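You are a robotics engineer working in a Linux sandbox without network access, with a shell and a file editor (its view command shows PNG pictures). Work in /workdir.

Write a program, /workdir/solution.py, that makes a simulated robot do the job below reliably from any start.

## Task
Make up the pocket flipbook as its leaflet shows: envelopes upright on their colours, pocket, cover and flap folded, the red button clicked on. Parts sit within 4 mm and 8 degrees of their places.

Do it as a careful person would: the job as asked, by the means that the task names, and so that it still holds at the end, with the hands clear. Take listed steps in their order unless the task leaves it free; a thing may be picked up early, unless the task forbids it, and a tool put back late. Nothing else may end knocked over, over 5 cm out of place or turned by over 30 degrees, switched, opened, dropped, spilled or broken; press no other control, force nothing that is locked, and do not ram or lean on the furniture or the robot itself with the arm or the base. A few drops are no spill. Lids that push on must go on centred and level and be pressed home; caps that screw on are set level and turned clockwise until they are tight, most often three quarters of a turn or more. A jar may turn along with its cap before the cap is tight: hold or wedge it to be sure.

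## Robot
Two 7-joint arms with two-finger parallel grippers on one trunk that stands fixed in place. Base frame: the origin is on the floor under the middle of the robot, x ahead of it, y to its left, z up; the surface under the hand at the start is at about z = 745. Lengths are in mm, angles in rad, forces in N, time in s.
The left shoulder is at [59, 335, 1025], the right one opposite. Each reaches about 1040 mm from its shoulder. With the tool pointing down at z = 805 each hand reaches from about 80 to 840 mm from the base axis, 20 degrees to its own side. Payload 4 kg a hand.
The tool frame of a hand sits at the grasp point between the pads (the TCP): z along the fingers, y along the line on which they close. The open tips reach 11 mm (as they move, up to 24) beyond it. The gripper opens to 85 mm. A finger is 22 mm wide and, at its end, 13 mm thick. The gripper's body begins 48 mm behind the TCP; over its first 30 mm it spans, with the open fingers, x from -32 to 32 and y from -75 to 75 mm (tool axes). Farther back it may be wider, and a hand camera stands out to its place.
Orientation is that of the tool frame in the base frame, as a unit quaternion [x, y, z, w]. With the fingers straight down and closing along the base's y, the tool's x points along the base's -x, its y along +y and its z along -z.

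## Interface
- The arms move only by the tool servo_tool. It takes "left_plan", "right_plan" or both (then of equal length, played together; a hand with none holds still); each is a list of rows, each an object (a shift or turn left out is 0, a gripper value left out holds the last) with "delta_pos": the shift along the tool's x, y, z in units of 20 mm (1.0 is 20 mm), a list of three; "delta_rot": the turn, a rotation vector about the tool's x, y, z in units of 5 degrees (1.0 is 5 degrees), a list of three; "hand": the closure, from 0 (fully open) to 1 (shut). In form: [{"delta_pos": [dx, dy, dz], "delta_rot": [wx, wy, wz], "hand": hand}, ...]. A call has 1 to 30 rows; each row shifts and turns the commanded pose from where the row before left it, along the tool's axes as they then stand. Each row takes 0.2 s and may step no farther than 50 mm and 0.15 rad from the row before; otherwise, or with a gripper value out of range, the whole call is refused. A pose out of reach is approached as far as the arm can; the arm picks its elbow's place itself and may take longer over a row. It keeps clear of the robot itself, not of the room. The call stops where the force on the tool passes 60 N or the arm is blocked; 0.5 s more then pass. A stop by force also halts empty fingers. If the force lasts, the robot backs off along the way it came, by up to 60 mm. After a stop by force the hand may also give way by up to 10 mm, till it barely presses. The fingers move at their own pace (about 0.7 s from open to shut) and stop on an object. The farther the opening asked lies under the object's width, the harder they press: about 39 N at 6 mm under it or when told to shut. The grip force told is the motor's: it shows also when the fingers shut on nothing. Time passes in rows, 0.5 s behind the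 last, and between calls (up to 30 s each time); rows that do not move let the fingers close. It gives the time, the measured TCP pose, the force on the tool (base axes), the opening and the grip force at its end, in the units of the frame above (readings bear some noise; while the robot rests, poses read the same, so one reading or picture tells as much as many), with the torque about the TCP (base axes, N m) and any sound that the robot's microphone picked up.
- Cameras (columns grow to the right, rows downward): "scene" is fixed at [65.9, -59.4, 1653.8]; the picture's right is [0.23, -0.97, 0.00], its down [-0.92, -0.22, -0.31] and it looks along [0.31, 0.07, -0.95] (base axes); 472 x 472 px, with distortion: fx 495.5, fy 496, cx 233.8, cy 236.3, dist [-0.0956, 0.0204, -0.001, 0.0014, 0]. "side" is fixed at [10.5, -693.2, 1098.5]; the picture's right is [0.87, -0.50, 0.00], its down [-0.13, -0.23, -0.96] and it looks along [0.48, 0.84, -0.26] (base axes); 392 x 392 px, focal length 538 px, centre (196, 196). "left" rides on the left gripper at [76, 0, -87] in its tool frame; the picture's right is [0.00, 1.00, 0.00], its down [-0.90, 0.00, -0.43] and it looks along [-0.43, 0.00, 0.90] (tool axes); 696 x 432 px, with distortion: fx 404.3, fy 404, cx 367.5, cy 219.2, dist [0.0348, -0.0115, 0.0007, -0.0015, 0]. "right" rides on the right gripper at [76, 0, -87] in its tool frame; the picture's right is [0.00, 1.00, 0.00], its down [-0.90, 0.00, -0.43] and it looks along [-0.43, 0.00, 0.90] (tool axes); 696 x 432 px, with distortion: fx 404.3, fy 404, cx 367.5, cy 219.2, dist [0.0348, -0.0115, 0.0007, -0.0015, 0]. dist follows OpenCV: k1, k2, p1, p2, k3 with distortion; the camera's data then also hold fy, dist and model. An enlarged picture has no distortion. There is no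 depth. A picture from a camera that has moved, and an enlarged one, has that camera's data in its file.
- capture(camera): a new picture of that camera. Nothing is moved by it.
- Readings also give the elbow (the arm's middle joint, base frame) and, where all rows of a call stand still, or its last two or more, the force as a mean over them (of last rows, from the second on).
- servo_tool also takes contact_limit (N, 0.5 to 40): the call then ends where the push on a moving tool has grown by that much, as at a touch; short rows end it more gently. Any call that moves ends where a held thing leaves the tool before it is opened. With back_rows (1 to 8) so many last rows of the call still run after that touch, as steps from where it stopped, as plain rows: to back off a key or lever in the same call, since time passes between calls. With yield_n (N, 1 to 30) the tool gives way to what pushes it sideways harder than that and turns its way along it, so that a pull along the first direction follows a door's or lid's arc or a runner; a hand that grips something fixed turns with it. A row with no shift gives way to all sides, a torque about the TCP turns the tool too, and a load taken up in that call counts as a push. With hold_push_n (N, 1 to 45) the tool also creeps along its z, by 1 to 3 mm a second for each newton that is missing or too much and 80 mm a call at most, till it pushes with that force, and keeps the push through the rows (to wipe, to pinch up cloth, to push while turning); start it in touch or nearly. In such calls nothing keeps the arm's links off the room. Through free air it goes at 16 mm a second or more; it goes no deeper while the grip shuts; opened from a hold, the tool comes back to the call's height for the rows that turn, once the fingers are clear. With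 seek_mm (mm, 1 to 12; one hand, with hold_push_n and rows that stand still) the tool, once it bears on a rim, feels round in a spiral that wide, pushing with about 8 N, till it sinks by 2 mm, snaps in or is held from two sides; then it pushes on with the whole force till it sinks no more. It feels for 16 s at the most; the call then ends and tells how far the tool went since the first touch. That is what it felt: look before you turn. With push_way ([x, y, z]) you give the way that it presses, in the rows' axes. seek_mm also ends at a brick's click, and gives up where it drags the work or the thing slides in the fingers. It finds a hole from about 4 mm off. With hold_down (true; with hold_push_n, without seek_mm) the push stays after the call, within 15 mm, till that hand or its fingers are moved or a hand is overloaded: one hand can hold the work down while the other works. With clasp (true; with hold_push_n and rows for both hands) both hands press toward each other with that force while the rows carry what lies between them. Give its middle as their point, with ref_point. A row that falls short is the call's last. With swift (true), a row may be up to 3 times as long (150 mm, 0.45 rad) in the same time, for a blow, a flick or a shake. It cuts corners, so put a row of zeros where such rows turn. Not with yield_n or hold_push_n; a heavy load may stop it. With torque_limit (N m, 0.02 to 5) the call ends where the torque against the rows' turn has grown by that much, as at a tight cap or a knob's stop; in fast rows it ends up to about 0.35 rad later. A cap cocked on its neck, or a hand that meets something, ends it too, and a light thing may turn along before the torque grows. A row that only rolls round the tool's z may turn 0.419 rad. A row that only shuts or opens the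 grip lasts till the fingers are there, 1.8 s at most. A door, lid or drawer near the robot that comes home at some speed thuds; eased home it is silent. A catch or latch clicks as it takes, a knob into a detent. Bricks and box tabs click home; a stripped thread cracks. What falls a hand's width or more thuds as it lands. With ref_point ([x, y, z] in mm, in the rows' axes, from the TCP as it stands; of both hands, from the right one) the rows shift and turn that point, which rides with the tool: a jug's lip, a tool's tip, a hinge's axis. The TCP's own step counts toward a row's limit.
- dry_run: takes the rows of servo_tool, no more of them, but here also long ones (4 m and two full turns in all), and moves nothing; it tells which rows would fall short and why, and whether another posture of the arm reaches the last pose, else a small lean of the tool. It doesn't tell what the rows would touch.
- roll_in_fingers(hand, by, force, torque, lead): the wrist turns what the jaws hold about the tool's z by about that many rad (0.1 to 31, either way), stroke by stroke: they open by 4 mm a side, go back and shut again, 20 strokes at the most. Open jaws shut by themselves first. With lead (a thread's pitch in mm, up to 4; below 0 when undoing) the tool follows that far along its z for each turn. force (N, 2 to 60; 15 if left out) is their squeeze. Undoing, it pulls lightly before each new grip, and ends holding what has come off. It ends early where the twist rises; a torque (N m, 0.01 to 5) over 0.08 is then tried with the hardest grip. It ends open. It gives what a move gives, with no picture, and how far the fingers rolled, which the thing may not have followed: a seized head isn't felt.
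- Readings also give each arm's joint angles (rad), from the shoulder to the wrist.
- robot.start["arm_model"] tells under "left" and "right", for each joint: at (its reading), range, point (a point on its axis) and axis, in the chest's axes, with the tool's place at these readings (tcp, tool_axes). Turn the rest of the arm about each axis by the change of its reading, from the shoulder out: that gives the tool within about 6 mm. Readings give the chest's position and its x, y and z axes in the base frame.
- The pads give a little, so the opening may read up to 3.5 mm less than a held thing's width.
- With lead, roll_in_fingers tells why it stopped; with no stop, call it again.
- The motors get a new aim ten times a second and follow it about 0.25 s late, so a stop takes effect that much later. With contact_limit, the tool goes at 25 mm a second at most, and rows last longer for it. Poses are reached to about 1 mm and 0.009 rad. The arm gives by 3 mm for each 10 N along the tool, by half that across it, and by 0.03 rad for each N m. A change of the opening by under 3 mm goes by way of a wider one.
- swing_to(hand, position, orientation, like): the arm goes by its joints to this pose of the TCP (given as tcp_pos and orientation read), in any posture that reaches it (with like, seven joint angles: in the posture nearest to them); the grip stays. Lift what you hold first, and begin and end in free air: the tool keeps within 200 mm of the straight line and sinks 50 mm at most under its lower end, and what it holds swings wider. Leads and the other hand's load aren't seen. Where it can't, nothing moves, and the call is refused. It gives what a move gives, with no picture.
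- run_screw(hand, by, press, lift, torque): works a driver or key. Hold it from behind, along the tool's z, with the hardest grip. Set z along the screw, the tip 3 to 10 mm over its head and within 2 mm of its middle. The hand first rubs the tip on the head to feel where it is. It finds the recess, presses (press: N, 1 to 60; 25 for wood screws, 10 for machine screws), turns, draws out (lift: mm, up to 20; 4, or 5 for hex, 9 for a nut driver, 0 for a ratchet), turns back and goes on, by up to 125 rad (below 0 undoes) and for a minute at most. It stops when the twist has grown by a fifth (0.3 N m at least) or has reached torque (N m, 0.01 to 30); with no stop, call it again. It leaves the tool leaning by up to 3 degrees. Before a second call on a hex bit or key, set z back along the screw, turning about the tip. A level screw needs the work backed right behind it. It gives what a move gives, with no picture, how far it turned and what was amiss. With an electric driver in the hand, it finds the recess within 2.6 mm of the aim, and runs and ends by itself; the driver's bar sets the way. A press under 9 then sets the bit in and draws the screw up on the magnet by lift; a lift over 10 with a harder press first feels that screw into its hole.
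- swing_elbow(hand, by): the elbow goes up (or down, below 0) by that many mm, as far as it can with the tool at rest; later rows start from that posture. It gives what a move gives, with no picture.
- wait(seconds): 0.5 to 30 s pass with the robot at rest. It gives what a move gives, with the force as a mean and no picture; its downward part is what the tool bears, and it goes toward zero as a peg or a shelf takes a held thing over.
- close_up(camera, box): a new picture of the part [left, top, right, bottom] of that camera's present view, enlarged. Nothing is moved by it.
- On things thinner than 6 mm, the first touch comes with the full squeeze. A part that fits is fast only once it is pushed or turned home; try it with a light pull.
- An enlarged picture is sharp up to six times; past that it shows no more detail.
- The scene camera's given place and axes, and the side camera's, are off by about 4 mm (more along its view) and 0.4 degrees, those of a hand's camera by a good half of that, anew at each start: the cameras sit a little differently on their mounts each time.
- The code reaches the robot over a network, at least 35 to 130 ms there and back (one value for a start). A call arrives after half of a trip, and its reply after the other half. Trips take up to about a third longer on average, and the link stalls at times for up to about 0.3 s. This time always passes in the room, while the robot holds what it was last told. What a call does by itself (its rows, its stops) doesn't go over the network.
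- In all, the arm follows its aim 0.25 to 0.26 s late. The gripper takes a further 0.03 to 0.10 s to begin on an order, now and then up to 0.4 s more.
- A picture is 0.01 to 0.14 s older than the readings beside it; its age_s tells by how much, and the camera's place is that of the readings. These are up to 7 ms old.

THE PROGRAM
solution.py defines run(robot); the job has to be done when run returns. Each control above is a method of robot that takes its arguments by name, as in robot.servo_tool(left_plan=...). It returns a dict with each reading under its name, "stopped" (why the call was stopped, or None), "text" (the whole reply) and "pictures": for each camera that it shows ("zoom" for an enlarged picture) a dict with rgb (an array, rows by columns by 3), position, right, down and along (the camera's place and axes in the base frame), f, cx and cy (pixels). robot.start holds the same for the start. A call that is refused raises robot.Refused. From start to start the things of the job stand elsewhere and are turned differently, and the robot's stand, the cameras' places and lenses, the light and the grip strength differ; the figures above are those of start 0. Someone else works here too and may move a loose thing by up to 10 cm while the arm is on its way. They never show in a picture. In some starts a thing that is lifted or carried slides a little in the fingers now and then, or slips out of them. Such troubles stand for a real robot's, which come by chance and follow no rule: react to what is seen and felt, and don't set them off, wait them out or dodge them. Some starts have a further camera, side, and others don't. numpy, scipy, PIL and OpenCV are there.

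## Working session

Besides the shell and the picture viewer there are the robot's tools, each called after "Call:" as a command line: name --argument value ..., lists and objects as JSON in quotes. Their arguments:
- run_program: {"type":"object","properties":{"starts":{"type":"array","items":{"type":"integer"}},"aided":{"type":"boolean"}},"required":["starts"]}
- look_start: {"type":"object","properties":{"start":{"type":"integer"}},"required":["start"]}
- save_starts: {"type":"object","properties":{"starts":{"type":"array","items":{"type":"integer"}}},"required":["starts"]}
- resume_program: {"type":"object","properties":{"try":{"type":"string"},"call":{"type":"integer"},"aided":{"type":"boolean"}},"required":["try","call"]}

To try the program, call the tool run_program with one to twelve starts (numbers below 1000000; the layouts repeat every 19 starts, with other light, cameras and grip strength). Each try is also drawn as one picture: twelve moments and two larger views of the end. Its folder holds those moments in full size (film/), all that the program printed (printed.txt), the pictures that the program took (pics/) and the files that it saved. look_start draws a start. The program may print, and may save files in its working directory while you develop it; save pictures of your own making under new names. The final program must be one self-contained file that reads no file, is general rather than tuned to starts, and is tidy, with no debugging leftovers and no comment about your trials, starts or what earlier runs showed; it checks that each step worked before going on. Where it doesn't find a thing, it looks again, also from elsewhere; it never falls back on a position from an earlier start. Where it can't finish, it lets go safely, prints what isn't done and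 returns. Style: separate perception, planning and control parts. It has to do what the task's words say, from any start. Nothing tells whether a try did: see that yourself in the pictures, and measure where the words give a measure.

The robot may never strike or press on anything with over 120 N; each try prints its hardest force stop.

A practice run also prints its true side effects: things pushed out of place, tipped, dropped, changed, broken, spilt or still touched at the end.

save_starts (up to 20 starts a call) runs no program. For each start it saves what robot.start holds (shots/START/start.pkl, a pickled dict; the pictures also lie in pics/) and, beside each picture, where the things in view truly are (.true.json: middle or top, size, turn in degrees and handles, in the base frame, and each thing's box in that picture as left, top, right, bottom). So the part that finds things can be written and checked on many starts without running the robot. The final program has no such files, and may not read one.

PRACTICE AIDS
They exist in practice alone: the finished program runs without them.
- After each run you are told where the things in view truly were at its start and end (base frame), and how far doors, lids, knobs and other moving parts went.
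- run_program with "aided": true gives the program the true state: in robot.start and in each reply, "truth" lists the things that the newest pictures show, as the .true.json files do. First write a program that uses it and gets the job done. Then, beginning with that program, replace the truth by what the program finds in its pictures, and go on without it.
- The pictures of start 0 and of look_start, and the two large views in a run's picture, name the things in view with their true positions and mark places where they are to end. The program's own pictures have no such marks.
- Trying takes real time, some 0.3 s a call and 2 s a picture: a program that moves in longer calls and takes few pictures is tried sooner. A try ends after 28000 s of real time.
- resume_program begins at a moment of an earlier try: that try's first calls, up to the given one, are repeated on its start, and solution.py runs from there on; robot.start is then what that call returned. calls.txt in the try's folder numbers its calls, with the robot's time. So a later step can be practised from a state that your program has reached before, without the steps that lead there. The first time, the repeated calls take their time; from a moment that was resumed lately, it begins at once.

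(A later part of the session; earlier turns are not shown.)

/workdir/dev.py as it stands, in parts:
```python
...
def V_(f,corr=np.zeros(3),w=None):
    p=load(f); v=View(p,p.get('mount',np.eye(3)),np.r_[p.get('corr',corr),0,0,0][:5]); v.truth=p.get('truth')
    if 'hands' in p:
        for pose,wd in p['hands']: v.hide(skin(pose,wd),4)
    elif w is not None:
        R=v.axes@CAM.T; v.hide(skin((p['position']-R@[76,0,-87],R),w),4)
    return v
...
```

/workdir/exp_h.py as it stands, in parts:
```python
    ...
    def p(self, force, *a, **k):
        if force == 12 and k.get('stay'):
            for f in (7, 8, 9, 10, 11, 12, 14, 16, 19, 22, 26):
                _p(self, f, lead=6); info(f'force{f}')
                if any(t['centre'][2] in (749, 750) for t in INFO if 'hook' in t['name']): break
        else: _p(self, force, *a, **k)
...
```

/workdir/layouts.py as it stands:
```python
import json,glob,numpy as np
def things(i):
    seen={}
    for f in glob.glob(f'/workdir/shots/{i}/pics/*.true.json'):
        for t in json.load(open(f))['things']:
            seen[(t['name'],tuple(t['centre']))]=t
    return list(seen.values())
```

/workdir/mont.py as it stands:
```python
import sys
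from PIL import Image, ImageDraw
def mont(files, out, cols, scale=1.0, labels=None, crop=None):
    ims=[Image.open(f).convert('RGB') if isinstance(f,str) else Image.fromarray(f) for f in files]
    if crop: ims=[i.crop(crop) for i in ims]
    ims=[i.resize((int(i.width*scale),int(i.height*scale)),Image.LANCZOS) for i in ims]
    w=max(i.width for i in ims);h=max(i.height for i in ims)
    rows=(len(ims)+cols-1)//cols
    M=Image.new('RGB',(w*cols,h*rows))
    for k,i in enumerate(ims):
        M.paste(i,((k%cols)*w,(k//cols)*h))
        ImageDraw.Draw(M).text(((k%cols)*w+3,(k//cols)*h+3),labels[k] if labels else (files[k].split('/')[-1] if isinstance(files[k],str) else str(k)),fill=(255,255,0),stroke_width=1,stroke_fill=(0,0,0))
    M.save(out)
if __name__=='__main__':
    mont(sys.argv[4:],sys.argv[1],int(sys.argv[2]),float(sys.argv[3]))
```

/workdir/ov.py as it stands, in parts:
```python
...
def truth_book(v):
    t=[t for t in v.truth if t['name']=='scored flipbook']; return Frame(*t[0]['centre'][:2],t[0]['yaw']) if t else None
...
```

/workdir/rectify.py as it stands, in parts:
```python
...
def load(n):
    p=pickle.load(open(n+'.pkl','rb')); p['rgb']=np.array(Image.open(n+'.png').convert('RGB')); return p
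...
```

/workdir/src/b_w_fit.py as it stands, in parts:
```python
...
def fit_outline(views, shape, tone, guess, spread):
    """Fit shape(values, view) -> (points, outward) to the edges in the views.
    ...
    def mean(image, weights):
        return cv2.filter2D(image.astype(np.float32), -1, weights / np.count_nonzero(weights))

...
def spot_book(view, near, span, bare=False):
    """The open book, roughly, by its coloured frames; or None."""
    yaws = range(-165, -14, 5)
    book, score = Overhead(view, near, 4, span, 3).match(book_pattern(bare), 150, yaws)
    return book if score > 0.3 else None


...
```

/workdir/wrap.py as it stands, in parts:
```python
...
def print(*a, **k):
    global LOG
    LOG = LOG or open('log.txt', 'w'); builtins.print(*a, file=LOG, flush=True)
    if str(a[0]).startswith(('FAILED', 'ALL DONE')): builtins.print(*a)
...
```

```bash
cd /workdir && ls && cat t27.py && cat src/b_w_fit.py
```

```text
build.py
coll.py
collect.py
cv.sh
d1.py
dev.py
e1.py
ed.py
exp.py
exp_a.py
exp_d.py
exp_drop.py
exp_e.py
exp_fine.py
exp_g.py
exp_h.py
exp_i.py
exp_j.py
exp_sp.py
expl.py
fine.sh
fl.sh
hh.py
hs.sh
kin.py
lay.json
layouts.py
ld.sh
lg.sh
lib0.py
lib1.py
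lq.sh
lx.sh
mk.sh
mkx.py
mock.py
mont.py
old
ov.py
pics
rectify.py
runs
shots
solution.py
sp.sh
src
start0
t1.py
t10.py
t11.py
t12.py
t13.py
t14.py
t15.py
t16.py
t17.py
t18.py
t19.py
t2.py
t20.py
t21.py
t22.py
t23.py
t24.py
t25.py
t26.py
t27.py
t3.py
t4.py
t5.py
t6.py
t7.py
t8.py
t9.py
top.py
view
wrap.py
exec(open('ov.py').read())
for ns in ((5,7,9),(11,13,15),(17,19,21)):
    vs=[load(f'runs/091_start171/v{n:03d}_left') for n in ns]
    tb=truth_book(vs[-1]); rough=spot_book(vs[-1],tb.origin,250)
    print(tb.origin,tb.yaw,rough.origin,rough.yaw)
    for g in (rough,tb):
        print(fit_outline(vs, open_book_shape, paleness, [*g.origin[:2], g.yaw, 6] + [0] * 5,[20, 20, 10, 3, 4, 4, 4, 0.3, 0.3]))


def paleness(red, blue, light):
    return blue - np.abs(red) + 0.2 * light


EDGE_TONES = {"red": lambda red, blue, light: red, "blue": lambda red, blue, light: blue - red,
              "green": lambda red, blue, light: -red, "cream": paleness}


def edges(corners):
    """Points along the sides of a polygon that runs anticlockwise, and the level directions out of it."""
    points, outward = [], []
    for start, end in zip(corners, np.roll(corners, -1, 0)):
        share = np.linspace(0.08, 0.92, int(np.linalg.norm(end - start) / 3))[:, None]
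        points.append(start + share * (end - start))
        outward.append(np.tile(unit(np.cross(end - start, UP)), (len(share), 1)))
    return np.vstack(points), np.vstack(outward)


def silhouette(frame, outline, profile, eye):
    """The outline of a low solid as an eye sees it. Its profile lists (inset, height) from the foot up."""
    points, outward = frame.at(outline[0]), outline[1] @ frame.rot.T
    slant = np.sum((points - eye) * outward, 1) / (eye[2] - frame.origin[2])
    inset, height = np.array(profile, float).T
    edge = (slant[:, None] * height - inset).argmax(1)
    return points - inset[edge, None] * outward + height[edge, None] * UP, outward


def trace(view, points, outward, tone, reach):
    """Where, within `reach` of each point, the tone falls most steeply going outward; and if that is to be trusted."""
    steps = np.arange(-reach - 1, reach + 1.01, 0.2)
    along = np.cross(UP, outward)
    lines = points[:, None] + steps[:, None] * outward[:, None]
    samples = [view.sample(lines + shift * along[:, None]) for shift in (-1, 0, 1)]
    level = np.mean([tone(*values) for values, _ in samples], 0).astype(np.float32)
    fall = -np.gradient(cv2.GaussianBlur(level, (9, 1), 1.6), 0.2, axis=1)
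    peak = 5 + fall[:, 5:-5].argmax(1)
    before, top, after = (fall[np.arange(len(peak)), peak + k] for k in (-1, 0, 1))
    found = steps[peak] + 0.1 * np.clip((after - before) / np.maximum(2 * top - before - after, 1e-6), -1, 1)
    seen = np.all([free for _, free in samples], (0, 2))
    return points + found[:, None] * outward, seen, seen & (top > 0.03)


def fit_outline(views, shape, tone, guess, spread):
    """Fit shape(values, view) -> (points, outward) to the edges in the views.

    `spread` tells how far each value may lie from its guess. Gives the values and the share of the outline that fits.
    """
    guess = values = np.array(guess, float)
    for reach in (5.0, 2.5, 1.2):
        targets, normals, seen = [], [], 0
        for view in views:
            points, outward = shape(values, view)
            found, visible, good = trace(view, points, outward, tone, reach)
            along = np.cross(UP, outward[good])
            pixels = view.project(found[good])
            across = unit(view.project(found[good] + along) - pixels)[:, ::-1] * [1, -1]
            targets.append((view, good, pixels, across / view.scale(found[good])[:, None]))
            normals.append(outward[good, :2])
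            seen += max(visible.sum(), 0.4 * len(points))

        def misfit(trial):
            return np.concatenate([np.sum((view.project(shape(trial, view)[0][good]) - pixels) * across, 1)
                                   for view, good, pixels, across in targets])

        values = least_squares(lambda trial: np.r_[misfit(trial), 0.3 * (trial - guess) / spread], values,
                               loss="soft_l1" if reach > 4 else "cauchy", f_scale=0.3, max_nfev=25).x
    fitting = np.vstack(normals)[np.abs(misfit(values)) < 0.6]
    pinned = np.linalg.eigvalsh(fitting.T @ fitting)[0] > 5
    return values, pinned * len(fitting) / seen


BACK_OUTLINE = edges(corners(2 * COVER.hinge, 2 * POCKET.hinge))
COVER_OUTLINE = edges(corners(COVER.length, 2 * POCKET.hinge))
ENVELOPE_OUTLINE = edges(corners(*ENVELOPE))


def open_book_shape(values, view):
    """The white back and cover of the open book at (x, y, yaw, cover's angle) and, if given, a camera's error."""
    book, angle = Frame(*values[:3]), values[3]
    reach, side, _ = ([COVER.length / 2, 0, 0] + COVER_OUTLINE[0] * [-1, 1, 1]).T
    cover = COVER.point(0, angle, reach[:, None], side[:, None], 0.5)
    points = book.at(np.vstack([BACK_OUTLINE[0] + UP, cover]))
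    if len(values) > 4:
        shift, spin = view.corrected(values[4:])
        points = view.position + (points - view.position - shift) @ spin
    return points, np.vstack([BACK_OUTLINE[1], COVER_OUTLINE[1]]) @ book.rot.T


def envelope_shape(values, view):
    return silhouette(Frame(*values), ENVELOPE_OUTLINE, [(0, 0), (0, ENVELOPE_THICK)], view.position)


def button_shape(values, view):
    frame = Frame(values[0], values[1], 0, values[2])
    return silhouette(frame, (BUTTON_RADIUS * CIRCLE, CIRCLE), BUTTON_PROFILE, view.position)


def find_snowflake(view, colour, middle, reach):
    """The middle of the six-armed snowflake on an envelope of this colour, level with a point and near it; or None."""
    def mean(image, weights):
        return cv2.filter2D(image.astype(np.float32), -1, weights / np.count_nonzero(weights))

    over = Overhead(view, middle, middle[2] - TABLE, reach + 13, 0.5)
    x, y = np.meshgrid(*[np.arange(-24, 25) * over.cell] * 2)
    arms, around, disc = (ring(*radii)(x, y) for radii in ((3.5, 8), (9.3, 12), (0, 12)))
    level = cv2.GaussianBlur(over.red, (0, 0), 0.7)
    sixfold = np.hypot(*(mean(level, arms * wave(6 * np.arctan2(y, x))) for wave in (np.cos, np.sin)))
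    scores = sixfold / np.sqrt(np.abs(mean(level ** 2, disc) - mean(level, disc) ** 2) + 0.02 ** 2)
    paper = 1 - sum(map(over.tint, ("red", "blue", "green"))) if colour == "cream" else over.tint(colour)
    scores[(over.distance(middle) > reach) | (mean(paper * over.seen, around) < 0.4)] = 0
    peak = np.unravel_index(scores.argmax(), scores.shape)
    return over.points[peak] if scores[peak] > 0.3 else None


def find_pin(view, near, reach):
    """The tip of the brass pin near a point, or None. The view has to slant, so that the tip stands out."""
    over = Overhead(view, near, PIN[2] - PIN_BALL, reach + 18, 0.15)
    brass = (cv2.GaussianBlur(over.blue, (0, 0), 1.0) < -0.58) & (over.red < 0.7) & over.seen
    brass = cv2.morphologyEx(brass.astype(np.uint8), cv2.MORPH_CLOSE, np.ones((7, 7)))
    count, labels, stats, _ = cv2.connectedComponentsWithStats(cv2.morphologyEx(brass, cv2.MORPH_OPEN, np.ones((3, 3))))
    sight = unit(near - view.position)
    away = unit(sight * [1, 1, 0])
    tips = []
    for label in range(1, count):
        if 25 < stats[label, cv2.CC_STAT_AREA] * over.cell ** 2 < 300:
            points = over.points[labels == label]
            ahead = points @ away
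            tip = points[ahead > ahead.max() - 1.2].mean(0)
            tips.append(tip + away * (ahead.max() - tip @ away + PIN_BALL / sight[2]))
    tips = [tip for tip in tips if np.linalg.norm((tip - near)[:2]) < reach]
    return min(tips, key=lambda tip: np.linalg.norm(tip - near), default=None)


def spot_book(view, near, span, bare=False):
    """The open book, roughly, by its coloured frames; or None."""
    yaws = range(-165, -14, 5)
    book, score = Overhead(view, near, 4, span, 3).match(book_pattern(bare), 150, yaws)
    return book if score > 0.3 else None


def spot_leaflet(view, book):
    """The middle of the leaflet's foot behind the book, or None."""
    over = Overhead(view, book.at([0, 170, 0]), 0, 420, 3)
    u, v, _ = np.moveaxis(book.local(over.points), -1, 0)
    leaflet, score = over.match(LEAFLET_PATTERN, 245, book.yaw + np.arange(-46, 47, 2),
                                (np.abs(u) > 260) | (v < 55) | (v > 320))
    return leaflet if score > 0.4 else None


def spot(name, view, near, span, leaflet, not_at=()):
    """An envelope or the button, roughly, and rather near a point than far from it; or None."""
    button = name == "button"
    over = Overhead(view, near, BUTTON_HEIGHT / 2 if button else REST_TOP, span, 2 if button else 2.5)
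    handicap = over.behind(leaflet) + 0.0008 * np.maximum(over.distance(near) - 200, 0)
    handicap += sum(over.distance(frame.origin) < 40 for frame in not_at)
    frame, score = (over.match(BUTTON_PATTERN, 22, [0], handicap) if button else
                    over.match(envelope_pattern(name), 55, range(-180, 0, 6), handicap))
    return frame if score > (0.45 if button else 0.55) else None


def measure_book(view, guess, cover_angle):
    """The open book and its cover's angle from its white outline, or None."""
    starts = [(guess, cover_angle)]
    if rough := spot_book(view, guess.origin, 250):
        starts += [(rough, angle) for angle in (4, 16, 30)]
    starts += [(guess.moved(0, v), cover_angle) for v in (-6, 6)]
    best, best_share = None, 0.6
    for book, angle in starts:
        values, share = fit_outline([view], open_book_shape, paleness, [*book.origin[:2], book.yaw, angle],
                                    [10, 10, 5, 4])
        if share > best_share + 0.01:
            best, best_share = (Frame(*values[:3]), values[3]), share
    return best


def shows_pocket_folded(view, book):
    """Whether the pocket's greenish outside lies over the cream envelope."""
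    over = Overhead(view, book.origin, 6, 70, 1)
    pocket, paper = (over.red[over.within(book, box(u, v, 36, 8))] for u, v in ((0, -53), (-10, 0)))
    return min(len(pocket), len(paper)) > 30 and np.median(pocket) < np.median(paper) - 0.04


def shows_book_shut(view, book):
    """Whether the dark cover lies on the book, and the pale flap on the cover."""
    over = Overhead(view, book.origin, 10, 80, 1)
    cover, flap = (over.tint("dark")[over.within(book, part)] for part in (box(-25, 0, 24, 100), box(30, 0, 18, 50)))
    return min(len(cover), len(flap)) > 30 and cover.mean() > 0.5 and flap.mean() < 0.3


def measure_camera(views, guess):
    """The book and a hand camera's correction, from views of the book with the hand turned differently; or None."""
    values, share = fit_outline(views, open_book_shape, paleness, [*guess.origin[:2], guess.yaw, 6] + [0] * 5,
                                [20, 20, 10, 3, 4, 4, 4, 0.3, 0.3])
    return (Frame(*values[:3]), values[4:]) if share > 0.8 and np.abs(values[4:]).max() < 10 else None


def along_sight(view, frame, height):
    """A frame moved along the line of sight to the height at which the thing is known to lie."""
    sight = frame.origin - view.position
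    return Frame(*(frame.origin + sight * (height - frame.height) / sight[2])[:2], frame.yaw, height)


def standing(view, frame, ground):
    """A small thing, measured as if on the table, moved along the line of sight to where it meets these points."""
    for height in np.arange(REST_TOP + ENVELOPE_THICK, 0, -0.5):
        foot = along_sight(view, frame, height)
        if np.any((np.linalg.norm(ground[:, :2] - foot.origin[:2], axis=1) < 3) & (ground[:, 2] > foot.origin[2])):
            return foot
    return frame


def measure_envelope(view, colour, guess):
    """The underside of an envelope lying level on its rest or the table, with v toward its snowflake; or None."""
    values, share = fit_outline([view], envelope_shape, EDGE_TONES[colour],
                                [*guess.origin[:2], guess.yaw, REST_TOP - ENVELOPE_THICK], [20, 20, 10, 10])
    if share < 0.55 or not -12 < values[3] < REST_TOP + 8:
        return None
    frame = along_sight(view, Frame(*values), REST_TOP if values[3] > 5 else 0.0)
    for candidate in (frame, frame.moved(0, 0, 180)):
        if find_snowflake(view, colour, candidate.at(SNOWFLAKE), 3) is not None:
            return candidate
    return None


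def outline_contrast(view, envelope):
    """How much of an envelope's outline shows as an edge of any kind, less the share of edges inside it."""
    points, outward = ENVELOPE_OUTLINE
    lines = points[:, None] + np.arange(-7, 1.5, 2)[:, None] * outward[:, None] + ENVELOPE_THICK * UP
    values, seen = view.sample(envelope.at(lines))
    jumps = np.linalg.norm(np.diff(values, axis=2), axis=0)
    jumps = jumps / (jumps + 0.1) * seen.all(1, keepdims=True)
    return jumps[:, -1].mean() - jumps[:, :-1].mean()


def measure_fallen(view, colour, near, ground):
    """The underside of an envelope that may lie aslant on other things, from its snowflake and outline; or None."""
    def lying(yaw, normal, offset):
        sight = snowflake - view.position
        top = snowflake + sight * (offset + ENVELOPE_THICK - normal @ snowflake) / (normal @ sight)
        x, y, z = top - Frame(0, 0, yaw, 0, normal).rot @ SNOWFLAKE
        return Frame(x, y, yaw, z - TABLE, normal)

    def settled(yaw, height, shift, sag):
        under = ground - sag * (ground[:, 2:] - TABLE) * UP
        return lying(yaw, *resting_plane(lying(yaw, UP, TABLE + height).moved(*shift), under))

    snowflake = find_snowflake(view, colour, np.r_[near[:2], TABLE + 7], 90)
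    if snowflake is None:
        return None
    ground = ground[np.linalg.norm(ground - snowflake, axis=1) < 60]
    doubts = [(3, shift, 0) for shift in ((0, 0), (3, 0), (-3, 0), (0, 3), (0, -3))]
    doubts += [(REST_TOP, (0, 0), 0), (3, (0, 0), 0.5)]
    contrast = partial(outline_contrast, view)
    yaw = max((settled(yaw, *doubt) for yaw in range(0, 360, 4) for doubt in doubts), key=contrast).yaw
    envelope = max((settled(yaw + turned, *doubt) for turned in range(-3, 4) for doubt in doubts), key=contrast)
    return envelope if contrast(envelope) > 0.12 else None


def measure_button(view, guess, held=False):
    """The middle of the button's foot, or None. A held button's height is taken as known."""
    values, share = fit_outline([view], button_shape, EDGE_TONES["red"], [*guess.origin[:2], guess.height],
                                [20, 20, 0.01 if held else 6])
    if share < (0.5 if held else 0.65) or abs(values[2] - guess.height) > 30:
        return None
    return along_sight(view, Frame(*values[:2], 0, values[2]), guess.height)


class Eyes:
    """Takes pictures, with the cameras' errors taken out and the hands masked."""

    def __init__(self, robot, arms):
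        self.robot, self.arms = robot, arms
        self.corrections = {camera: np.zeros(5) for camera in (*arms, "scene")}

    def view(self, camera, around=None, radius=30):
        """A new view; enlarged round a point, if one is given."""
        view = self.wrap(camera, self.robot.capture(camera=camera)["pictures"][camera])
        if around is not None:
            pixel, half = view.project(around), radius * view.scale(around) * np.array([1.4, 1])
            part = np.clip([pixel - half, pixel + half], 0, view.size).astype(int)
            if np.all(part[1] - part[0] > 20):
                reply = self.robot.close_up(camera=camera, box=part.ravel().tolist())
                view = self.wrap(camera, reply["pictures"]["zoom"])
        return view

    def wrap(self, camera, picture):
        if camera not in self.arms:
            return View(picture, np.eye(3), self.corrections[camera])
        view = View(picture, self.arms[camera].rot, self.corrections[camera])
        for arm in self.arms.values():
            view.hide(skin((arm.pos, arm.rot), arm.width), 2.5)
        return view
```

```bash
cd /workdir && cat src/f_find.py && cat ov.py | head -60
```

```text
# ======================================================================== the job's steps

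class Finder:
    """Moves the cameras to find the things, and keeps where each was last seen."""

    def __init__(self, robot, body, room):
        self.body, self.room, self.eyes = body, room, Eyes(robot, body.arms)
        self.book, self.cover_angle, self.shut = None, 5.0, False
        self.things, self.lifted = {}, set()

    def slot(self, colour):
        u, v, z = slot(colour, self.cover_angle)
        return self.book.moved(u, v, 0, z)

    def ground(self, name):
        """Points on top of all that a thing may lie on or beside."""
        book, blocks = self.book.at(closed_book_top() if self.shut else open_book_top()), list(self.room.rests)
        for other in set() if self.shut else set(LABELS) - {name}:
            if other == "button":
                blocks += button_blocks(self.things[other])
            elif other in self.lifted:
                blocks += envelope_blocks([self.book.moved(*slot(other, 0)[:2], 0, CARD_TOP)])
            else:
                blocks += envelope_blocks([self.things[other]])
        return np.vstack([book] + [frame.at(sheet(2 * width, 2 * depth, top)) for frame, width, depth, top in blocks])

    def overviews(self, hands):
        """Views of the whole table: the scene camera's, then those of the free hands from high up."""
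        arms = [self.body.arms[hand] for hand in hands]
        for arm in arms:
            self.body.park(arm)
        yield self.eyes.view("scene")
        for arm in arms:
            for x in (320, 480):
                self.body.travel(arm, [looking_at([x, 190 * arm.model.outward], 180, 315)], FULL_OPEN)
                yield self.eyes.view(arm.name)
            self.body.park(arm)

    def search_book(self, bare=False):
        for view in self.overviews(self.body.arms):
            book = spot_book(view, [450, 0], 400, bare)
            if book:
                self.room.leaflet = spot_leaflet(view, book) or self.room.leaflet
                return book
        raise Failed("the book was not found")

    def guesses(self, name, hands):
        """Where a thing may be: where it was, then wherever something like it shows; no place more than twice."""
        tried = [self.things[name]] if self.things[name] else []
        yield from list(tried)
        for view in self.overviews(hands):
            for _ in range(2):
                refuted = [place for place in tried if sum(place.offset(other)[0] < 30 for other in tried) > 1]
                if thing := spot(name, view, self.book.origin, 400, self.room.leaflet, refuted):
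                    tried.append(thing)
                    yield thing

    def calibrate(self, arm):
        """Find how a hand's camera sits, by looking at the book with the hand turned and leaning."""
        for turned in (0, 30, -30):
            views = []
            for pose in calibration_poses(arm.model.outward, turned):
                with suppress(Failed):
                    self.body.travel(arm, [self.book.pose(pose)], FULL_OPEN)
                    views.append(self.eyes.view(arm.name))
            rough = len(views) > 1 and spot_book(views[-1], self.book.origin, 250)
            found = rough and measure_camera(views, rough)
            if found:
                self.book, self.eyes.corrections[arm.name] = found
                return self.body.park(arm)
            self.book = rough or self.search_book()
        raise Failed(f"the {arm.name} camera does not show the book clearly")

    def survey(self):
        """Calibrate the cameras on the book, and find all the things."""
        self.book = self.search_book(bare=True)
        for arm in self.body.arms.values():
            self.calibrate(arm)
        view = self.eyes.view("scene")
        rough = spot_book(view, self.book.origin, 180, bare=True)
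        if rough and rough.offset(self.book)[0] < 25:
            self.eyes.corrections["scene"][:3] = self.book.origin - rough.origin
            view.position += self.book.origin - rough.origin
        self.room.leaflet = spot_leaflet(view, self.book) or self.room.leaflet
        for name in LABELS:
            self.things[name] = spot(name, view, self.book.origin, 400, self.room.leaflet)
        for name in LABELS:
            self.find(name)
        self.room.furnish(self.book, [self.things[colour] for colour in COLOURS], self.things["button"])

    def see_book(self, view):
        """Measure the open book in a view; True if it shows."""
        found = measure_book(view, self.book, self.cover_angle)
        if found:
            self.book, self.cover_angle = found
        return bool(found)

    def see(self, name, view):
        """Measure an envelope or the button in a view, where it was or else near by; True if it shows."""
        def measure(guess):
            if name == "button":
                button = measure_button(view, Frame(*guess.origin[:2], 0))
                return standing(view, button, self.ground(name)) if button and name in self.lifted else button
            if name in self.lifted:
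                self.see_book(view)
                return measure_fallen(view, name, guess.origin, self.ground(name))
            return measure_envelope(view, name, guess)

        found = measure(self.things[name])
        if not found and (rough := spot(name, view, self.things[name].origin, 180, self.room.leaflet)):
            found = measure(rough)
        self.things[name] = found or self.things[name]
        return bool(found)

    def still_there(self, name, view):
        """Whether a view from close by shows the thing where it was measured."""
        thing = self.things[name]
        if name == "button":
            found = measure_button(view, thing)
            return bool(found) and found.offset(thing)[0] < 4
        found = find_snowflake(view, name, thing.at(SNOWFLAKE), 8)
        return found is not None and np.linalg.norm(found - thing.at(SNOWFLAKE)) < 4

    def view_of(self, point, hands, attempt=0):
        """A view from above a point, by the hand that gets there best; from another side at each attempt."""
        holder = self.body.beside(self.body.arms[hands[0]]) if len(hands) == 1 else None
        hand, pose = self.body.planner.look(point, hands, (180, 225, 135, 270, 90)[attempt % 5], holder)
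        self.body.travel(self.body.make_way(hand, hands), [pose], FULL_OPEN)
        return self.eyes.view(hand)

    def views_of_book(self, hands):
        return (self.view_of(self.book.at([-30, 0, 0]), hands, attempt) for attempt in range(3))

    def find_book(self):
        if not any(map(self.see_book, self.views_of_book(HANDS))):
            self.book = self.search_book()
            if not any(map(self.see_book, self.views_of_book(HANDS))):
                raise Failed("the book does not show clearly")

    def find(self, name, hands=HANDS):
        for attempt, guess in enumerate(self.guesses(name, hands)):
            self.things[name] = guess
            if self.see(name, self.view_of(guess.origin, hands, attempt)):
                return
        raise Failed(f"the {LABELS[name]} was not found")
exec(open('/workdir/dev.py').read())
def truth_book(v):
    t=[t for t in v.truth if t['name']=='scored flipbook']; return Frame(*t[0]['centre'][:2],t[0]['yaw']) if t else None
def draw(v,pts,col,im=None):
    im=v.rgb.astype(np.uint8).copy() if im is None else im
    for p in v.project(np.atleast_2d(pts)): cv2.circle(im,(int(p[0]*16-8),int(p[1]*16-8)),14,col,-1,cv2.LINE_AA,4)
    return im
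def state(run,k):
    S=pickle.load(open(glob.glob(f'/workdir/runs/{run}*/state{k}.pkl')[0],'rb')); fr=lambda t:t and Frame(*t); bl=lambda B:[(fr(b[0]),*b[1:]) for b in B]
    r=Room(); r.leaflet,r.rests,r.kit,r.table=fr(S['leaflet']),bl(S['rests']),bl(S['kit']),S['table']
    M={h:Kinematics(S['start']['arm_model'][h],np.array(S['start']['chest position'])) for h in HANDS}
    return S,Planner(M,r),fr(S['book']),{k:fr(v) for k,v in S['things'].items()},{h:np.array(S['rd'][h+'_joint angles']) for h in HANDS}
```

```bash
cd /workdir && cat dev.py && sed -i 's/load(f/V_(f/' t27.py && python t27.py
```

```text
import glob,pickle,json,os,time
from PIL import Image
exec(''.join(open(f).read() for f in sorted(glob.glob('/workdir/src/[a-f]_*.py'))))
np.set_printoptions(precision=2,suppress=True,linewidth=170)
from layouts import things
from mont import mont
def load(n):
    p=pickle.load(open(n+'.pkl','rb')); p['rgb']=np.array(Image.open(n+'.png').convert('RGB')); return p
SHOTS=sorted(int(os.path.basename(d)) for d in glob.glob('/workdir/shots/*'))
def shot(i,cam): return pickle.load(open(f'/workdir/shots/{i}/start.pkl','rb'))['pictures'][cam]
LAYT={}
def layout(i):
    i%=19
    if i in LAYT: return LAYT[i]
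    T={}
    for k in SHOTS:
        if k%19==i:
            for t in things(k): T[t['name'],tuple(np.round(np.array(t['centre'])/4))]=t
    for f in glob.glob('/workdir/runs/*/out_*.pkl')+glob.glob('/workdir/runs/*/scene.pkl'):
        if int(f.split('start')[1].split('/')[0])%19==i:
            for t in pickle.load(open(f,'rb'))['truth'] or []: T[t['name'],tuple(np.round(np.array(t['centre'])/4))]=t
    T=list(T.values()); fr=lambda t,h=0:Frame(*t['centre'][:2],t['yaw'],h); o={}
    o['book']=fr([t for t in T if t['name']=='scored flipbook'][0])
    env=sorted([t for t in T if 'hook' in t['name']],key=lambda t:-t['centre'][1])
    env=[t for k,t in enumerate(env) if all(np.linalg.norm(np.array(t['centre'])-e['centre'])>10 for e in env[:k])]
    for pair,names in((env[:2],('cream','red')),(env[2:],('green','blue'))):
        for t,n in zip(sorted(pair,key=lambda t:t['centre'][0]),names): o[n]=fr(t,13)
    o['button']=fr([t for t in T if 'button' in t['name']][0])
    l=[t for t in T if t['name']=='pocket flipbook leaflet']; o['leaflet']=fr(l[0]).moved(0,-96.5) if l else None
    o['all']=T; LAYT[i]=o; return o
CAM=np.array([[0,1,0],[-.902,0,-.431],[-.431,0,.902]]).T
def V_(f,corr=np.zeros(3),w=None):
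    p=load(f); v=View(p,p.get('mount',np.eye(3)),np.r_[p.get('corr',corr),0,0,0][:5]); v.truth=p.get('truth')
    if 'hands' in p:
        for pose,wd in p['hands']: v.hide(skin(pose,wd),4)
    elif w is not None:
        R=v.axes@CAM.T; v.hide(skin((p['position']-R@[76,0,-87],R),w),4)
    return v
def fm(F): return f'({F.origin[0]:.1f},{F.origin[1]:.1f},{F.yaw:.1f})'
[326.   0. 745.] -69.0 [319.  -1. 745.] -70.0
(array([317.98,   3.69, -68.94,   9.05,  -4.51,   2.86,  -3.62,  -0.37,   1.28]), np.float64(0.6734104046242775))
(array([326.15,   0.34, -68.86,   7.28,  -6.  ,  -1.17,   0.09,   0.19,   0.04]), np.float64(0.9927745664739884))
[326.   0. 745.] -69.0 [319.  -4. 745.] -70.0
(array([324.38,  -3.84, -68.81,   6.73,  -1.56,  -1.89,   0.3 ,   0.22,  -0.01]), np.float64(0.5661375661375662))
(array([326.23,   0.13, -68.86,   6.87,  -5.71,  -1.56,   0.64,   0.11,  -0.08]), np.float64(0.9932705248990579))
[326.   0. 745.] -69.0 [319.   2. 745.] -70.0
(array([317.84,   3.93, -68.84,   8.65,  -1.72,   3.3 ,  -2.75,   0.63,   1.16]), np.float64(0.6774193548387096))
(array([326.15,   0.4 , -68.83,   6.91,  -5.28,  -0.92,   0.72,   0.27,  -0.18]), np.float64(0.995702005730659))
```

```bash
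cd /workdir && sed -n 1,80p src/b_view.py && grep -n "def calibration_poses" -A12 src/d_hand.py src/d_plan.py; cat wrap.py | head -80; ls runs/091_start171 | head -40
```

```text
# ======================================================================== perception

class View:
    """A picture with its camera's place and lens; `correction` shifts and tilts it, in the axes of its `mount`."""

    def __init__(self, picture, mount, correction):
        self.rgb = np.asarray(picture["rgb"], np.float32)
        self.mount = mount
        shift, spin = self.corrected(correction)
        self.position = np.array(picture["position"], float) + shift
        self.axes = spin @ np.column_stack([picture["right"], picture["down"], picture["along"]])
        self.focal = np.array([picture["f"], picture.get("fy", picture["f"])])
        self.centre = np.array([picture["cx"], picture["cy"]])
        self.dist = picture.get("dist", (0, 0, 0, 0, 0))
        self.size = np.array(self.rgb.shape[1::-1])
        self.free = np.ones(self.rgb.shape[:2], np.float32)

    def corrected(self, correction):
        """A correction as a shift and a turn in the base frame."""
        tilt = self.mount[:, :2] @ np.radians(correction[3:])
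        return self.mount @ correction[:3], Rotation.from_rotvec(tilt).as_matrix()

    def project(self, points):
        """Pixels (counted from the picture's corner) of points in the base frame."""
        seen = (points - self.position) @ self.axes
        x, y = (np.clip(seen[..., k] / np.maximum(seen[..., 2], 1.0), -1.3, 1.3) for k in (0, 1))
        k1, k2, p1, p2, k3 = self.dist
        r2 = x * x + y * y
        gain = 1 + r2 * (k1 + r2 * (k2 + r2 * k3))
        return self.centre + self.focal * np.stack([x * gain + 2 * p1 * x * y + p2 * (r2 + 2 * x * x),
                                                    y * gain + p1 * (r2 + 2 * y * y) + 2 * p2 * x * y], -1)

    def scale(self, points):
        """Pixels per mm at these points."""
        return self.focal[0] / np.maximum((points - self.position) @ self.axes[:, 2], 1.0)

    def hide(self, points, radius):
        """Mark what lies behind small balls at these points as not seen."""
        points = points[(points - self.position) @ self.axes[:, 2] > 30]
        for pixel, scale in zip(self.project(points), self.scale(points)):
            cv2.circle(self.free, (int(pixel[0]), int(pixel[1])), int(radius * scale) + 1, 0, -1)

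    def sample(self, points, spacing=0.0):
        """The tones (see `tones`) at a grid of points that far apart, and where they can be seen."""
        grid = (self.project(points) - 0.5).astype(np.float32)
        blur = 0.4 * spacing * self.scale(points.mean((0, 1)))
        image = cv2.GaussianBlur(self.rgb, (0, 0), blur) if blur > 0.5 else self.rgb
        colours, free = (cv2.remap(i, grid, None, cv2.INTER_LINEAR) for i in (image, self.free))
        return tones(colours), free > 0.99


def tones(rgb):
    """Red against green, blue against green, and brightness, all on log scales: shade changes only the last."""
    red, green, blue = np.moveaxis(np.log(rgb + 10), -1, 0)
    return red - green, blue - green, green


def ramp(value, low, high):
    return np.clip((value - low) / (high - low), 0, 1)


def box(u, v, width, depth):
    return lambda x, y: (np.abs(x - u) <= width / 2) & (np.abs(y - v) <= depth / 2)


def rim(u, v, width, depth, broad):
    """A band of this breadth round a box."""
    inner, outer = box(u, v, width, depth), box(u, v, width + 2 * broad, depth + 2 * broad)
    return lambda x, y: outer(x, y) & ~inner(x, y)


def ring(inner, outer):
    return lambda x, y: (np.hypot(x, y) >= inner) & (np.hypot(x, y) <= outer)


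class Overhead:
    """A square of a level plane, redrawn from a view as seen from straight above."""

src/d_plan.py:48:def calibration_poses(outward, turned):
src/d_plan.py-49-    """Poses over the book, in its frame: the camera on the hand's own side, upright and leaning, and then in front."""
src/d_plan.py-50-    side = 90 + 95 * outward + turned
src/d_plan.py-51-    return [(np.array([-30, 0, 135]), tool(side + 90)), backed(tips_at([-30, 0, 0], tool(side + 90, 22, side)), 80),
src/d_plan.py-52-            (np.array([-30, 0, 135]), tool(5 * outward + turned))]
src/d_plan.py-53-
src/d_plan.py-54-
src/d_plan.py-55-def flap_axes(azimuth):
src/d_plan.py-56-    """The right hand's axes as it lays the flap down and holds it, leaning far out of the button's way."""
src/d_plan.py-57-    return tool(azimuth + 112, 40, azimuth)
src/d_plan.py-58-
src/d_plan.py-59-
src/d_plan.py-60-# The hands' axes, places and ways at the book, in its frame. A panel's state is (strip's angle, panel's angle).


# ---- development wrapper
import pickle, time, base64, traceback
from PIL import Image
np.set_printoptions(precision=1, suppress=True, linewidth=170)
class Tap:
    def __init__(s, robot, n): s.r = robot; s.start = robot.start; s.Refused = robot.Refused; s.n = n; s.truth = []
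    def __getattr__(s, name):
        f = getattr(s.r, name)
        def call(**kw):
            s.n += 1
            try: o = f(**kw)
            except s.Refused as e: s.n -= 1; print('  refused', name, str(e)[:60]); raise
            s.truth = o.get('truth', s.truth)
            if name in ('servo_tool', 'swing_to'):
                t = [e for e in o['text'].split('chest axes')[-1].split('\n')[1:] if 'changed by as much' not in e and e.strip()]
                if t or (o['stopped'] and 'changed by as much' not in o['stopped']): print('  >>', s.n, name, (o['stopped'] or '')[:150], [e[:150] for e in t])
            return o
        return call
J = None
import builtins
LOG = None
def print(*a, **k):
    global LOG
    LOG = LOG or open('log.txt', 'w'); builtins.print(*a, file=LOG, flush=True)
    if str(a[0]).startswith(('FAILED', 'ALL DONE')): builtins.print(*a)
def caller(k=2):
    import sys
    f = sys._getframe(k); names = []
    while f and len(names) < 2:
        if f.f_code.co_name not in ('call', 'go', 'shift', 'follow', '<lambda>', 'w', '<genexpr>', 'f'): names.append(f.f_code.co_name)
        f = f.f_back
    return '<'.join(names)
_wrap = Eyes.wrap
def wrap_save(self, camera, picture):
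    v = _wrap(self, camera, picture); name = f'v{self.robot.n:03d}_{camera}'
    Image.fromarray(picture['rgb']).save(name + '.png')
    d = {k: x for k, x in picture.items() if k != 'rgb'}
    d.update(truth=self.robot.truth, mount=v.mount, corr=self.corrections[camera].copy(), book=J.book and (*J.book.origin[:2], J.book.yaw),
             hands=[((a.pos, a.rot), a.width) for a in self.arms.values()] if camera in self.arms else [])
    pickle.dump(d, open(name + '.pkl', 'wb')); return v
Eyes.wrap = wrap_save
CAMS = {}
def info(tag, c=(-10, -5, 25), r=100):
    T = []
    for cam in ('side', 'scene'):
        if cam not in CAMS: continue
        v = CAMS[cam]; p = J.book.at(c); px = v.project(p); h = r * v.scale(p)
        b = np.clip([px - h, px + h], 0, v.size).astype(int)
        if np.any(b[1] - b[0] < 20): continue
        o = J.body.robot.close_up(camera=cam, box=b.ravel().tolist()); T += o.get('truth', [])
        Image.fromarray(o['pictures']['zoom']['rgb']).save(f'i{J.body.robot.n:03d}_{tag}_{cam}.png')
    global INFO; INFO = T
    d = {t['name'].split()[-1]: t['now'] for t in T if 'now' in t}
    bk = [(J.book.local(t['centre']) - [0, 0, 10], round(t['yaw'] - J.book.yaw, 1), t['tilt']) for t in T if t['name'] == 'scored flipbook']
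    env = []
    if bk and 'spine' in d and 'cover' in d:
        t = [t for t in T if t['name'] == 'scored flipbook'][0]; B = Frame(*t['centre'][:2], t['yaw']); A = d['spine'] + d['cover']; root = COVER.point(d['spine'], A, 0, 0, 0)
        for c in {tuple(t['centre']): t for t in T if 'hook' in t['name'] and (t['tilt'] > 2 or t['centre'][2] > 749)}.values():
            p = B.local(c['centre']) - root; env.append(f"(r{p @ COVER.along(A):.1f} v{p[1]:.1f} n{p @ COVER.along(A + 90):.1f} t{c['tilt'] - A:.0f})")
    print('   #', tag, ' '.join(f'{k[0]}{d[k]:.0f}' for k in ('gusset', 'pocket', 'spine', 'cover', 'wing', 'flap') if k in d), *(bk[0] if bk else ()), *sorted(env, key=lambda e: 'v-' in e), flush=True)
def log(cls, name, show):
    f = getattr(cls, name)
    def w(self, *a, **k):
        r = f(self, *a, **k); show(self, r, a, k); return r
    setattr(cls, name, w)
def at(a): return J.book.local(tips_at([0, 0, 0], a.rot, a.width)[0] * -1 + a.pos if a.width > 3 else a.tip)
def arm_line(tag):
    def show(a, r, args, k):
        print(f' {a.robot.n} {caller(3)} {a.name[0]} {tag}', '' if r is None else r, at(a), 'F', np.round(a.force @ J.book.rot), f'w{a.width:.1f}/{a.squeeze:.0f}')
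        if caller(3).split('<')[0] in WATCH or caller(3).split('<')[-1] in WATCH: info(tag)
    return show
log(Arm, 'level', lambda a, r, args, k: print('   level', np.round(a.torque @ a.rot, 2).tolist(), np.degrees(a.rot[2, :2]), at(a)))
for n in ('touch', 'press', 'grip'): log(Arm, n, lambda a, r, args, k, n=n: J.book and arm_line(n)(a, r, args, k))
log(Arm, 'follow', lambda a, r, args, k: len(args[0]) > 1 and arm_line('follow')(a, r, args, k))
def fm(F): return F and f'({F.origin[0]:.1f},{F.origin[1]:.1f},{F.yaw:.1f},h{F.height:.0f}' + (f',t{np.degrees(np.arccos(min(1, F.normal[2]))):.0f})' if F.normal[2] < 1 else ')')
def err(F, key):
    t = [t for t in J.body.robot.truth if key(t['name'])]
    if not t or not F: return ''
calls.txt
film
film.png
i022_failed_side.png
i023_failed_scene.png
log.txt
pics
printed.txt
solution.py
state0.pkl
v003_scene.pkl
v003_scene.png
v005_left.pkl
v005_left.png
v007_left.pkl
v007_left.png
v009_left.pkl
v009_left.png
v011_left.pkl
v011_left.png
v013_left.pkl
v013_left.png
v015_left.pkl
v015_left.png
v017_left.pkl
v017_left.png
v019_left.pkl
v019_left.png
v021_left.pkl
v021_left.png
```

```bash
cd /workdir && cat > t28.py <<'E'
exec(open('ov.py').read())
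import sys
from multiprocessing import Pool
sets=[]
for d in sorted(glob.glob('runs/0[7-9]*_start*')):
    for cam in('left','right'):
        fs=sorted(glob.glob(f'{d}/v0[0-2]?_{cam}.pkl'))[:3]
        if len(fs)==3 and all(np.all(pickle.load(open(f,'rb'))['corr']==0) for f in fs): sets.append([f[:-4] for f in fs])
print(len(sets))
def job(fs):
    vs=[V_(f) for f in fs]; tb=truth_book(vs[-1])
    if tb is None: return None
    v,s=fit_outline(vs, open_book_shape, paleness, [*tb.origin[:2], tb.yaw, 6] + [0] * 5,[20, 20, 10, 3, 4, 4, 4, 0.3, 0.3])
    return np.r_[v[:2]-tb.origin[:2],v[2]-tb.yaw,v[3:],s]
with Pool(os.cpu_count()) as p: R=np.array([r for r in p.map(job,sets) if r is not None])
print(os.cpu_count(),len(R)); print(R.mean(0)); print(R.std(0)); print(R.min(0)); print(R.max(0))
pickle.dump(sets,open('calsets.pkl','wb'))
E
time python t28.py
```

```text
143
2 143
[ 0.04  0.12  0.06  7.17 -0.74 -0.06  0.71 -0.02  0.11  0.99]
[0.63 0.62 0.31 0.24 1.86 1.48 2.53 0.18 0.25 0.01]
[-1.58 -1.66 -0.75  6.51 -6.   -4.47 -4.96 -0.47 -0.43  0.95]
[1.61 1.42 0.64 7.79 4.86 4.49 7.98 0.37 0.6  1.  ]
real	0m21.590s
user	0m39.204s
sys	0m0.862s
```

```bash
cd /workdir && cat > t29.py <<'E'
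exec(open('ov.py').read())
from multiprocessing import Pool
sets=pickle.load(open('calsets.pkl','rb'))[::2]
SP=[20, 20, 10, 3, 4, 4, 4, 0.3, 0.3]
def new(views, near):
    roughs=[r for r in (spot_book(v, near, 250) for v in views) if r]
    if not roughs: return None
    yaw=np.median([r.yaw for r in roughs])
    x,y=np.mean([r.origin[:2] for r in roughs],0)
    out=[]
    for shift in ((0,0),(5,0),(-5,0),(0,5),(0,-5)):
        v,s=fit_outline(views, open_book_shape, paleness,[x,y,yaw,7,*shift,0,0,0],SP); out.append((v,s))
    return out
def job(a):
    i,fs=a; rng=np.random.default_rng(i); e=np.r_[rng.normal(0,3,3),rng.normal(0,.2,2)]
    vs=[V_(f,e) for f in fs]; tb=truth_book(vs[-1])
    r=spot_book(vs[-1],tb.origin,250)
    v,s=fit_outline(vs, open_book_shape, paleness, [*r.origin[:2], r.yaw, 6] + [0] * 5,SP)
    o=new(vs,tb.origin); b=max(o,key=lambda x:x[1])
    E=lambda v:np.hypot(*(v[:2]-tb.origin[:2]))
    return np.r_[s,E(v),o[0][1],E(o[0][0]),b[1],E(b[0]),b[0][4:7]]
with Pool(2) as p: R=np.array(p.map(job,list(enumerate(sets))))
for k in(0,2,4): print((R[:,k]>0.8).mean(),(R[:,k]>0.9).mean(),R[R[:,k]>0.8,k+1].max())
print(R[(R[:,[0,2,4]]<0.93).any(1)])
E
time python t29.py
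```

```text
0.9722222222222222 0.9722222222222222 1.4768193014399413
1.0 1.0 1.476985754701563
1.0 1.0 1.476985754701563
[[ 0.67  2.1   0.97  1.3   0.97  1.3  -0.09 -2.19 -0.61]
 [ 0.67  8.83  0.99  0.37  0.99  0.37 -5.99 -1.16  0.09]]
real	2m56.345s
user	5m39.773s
sys	0m0.893s
```

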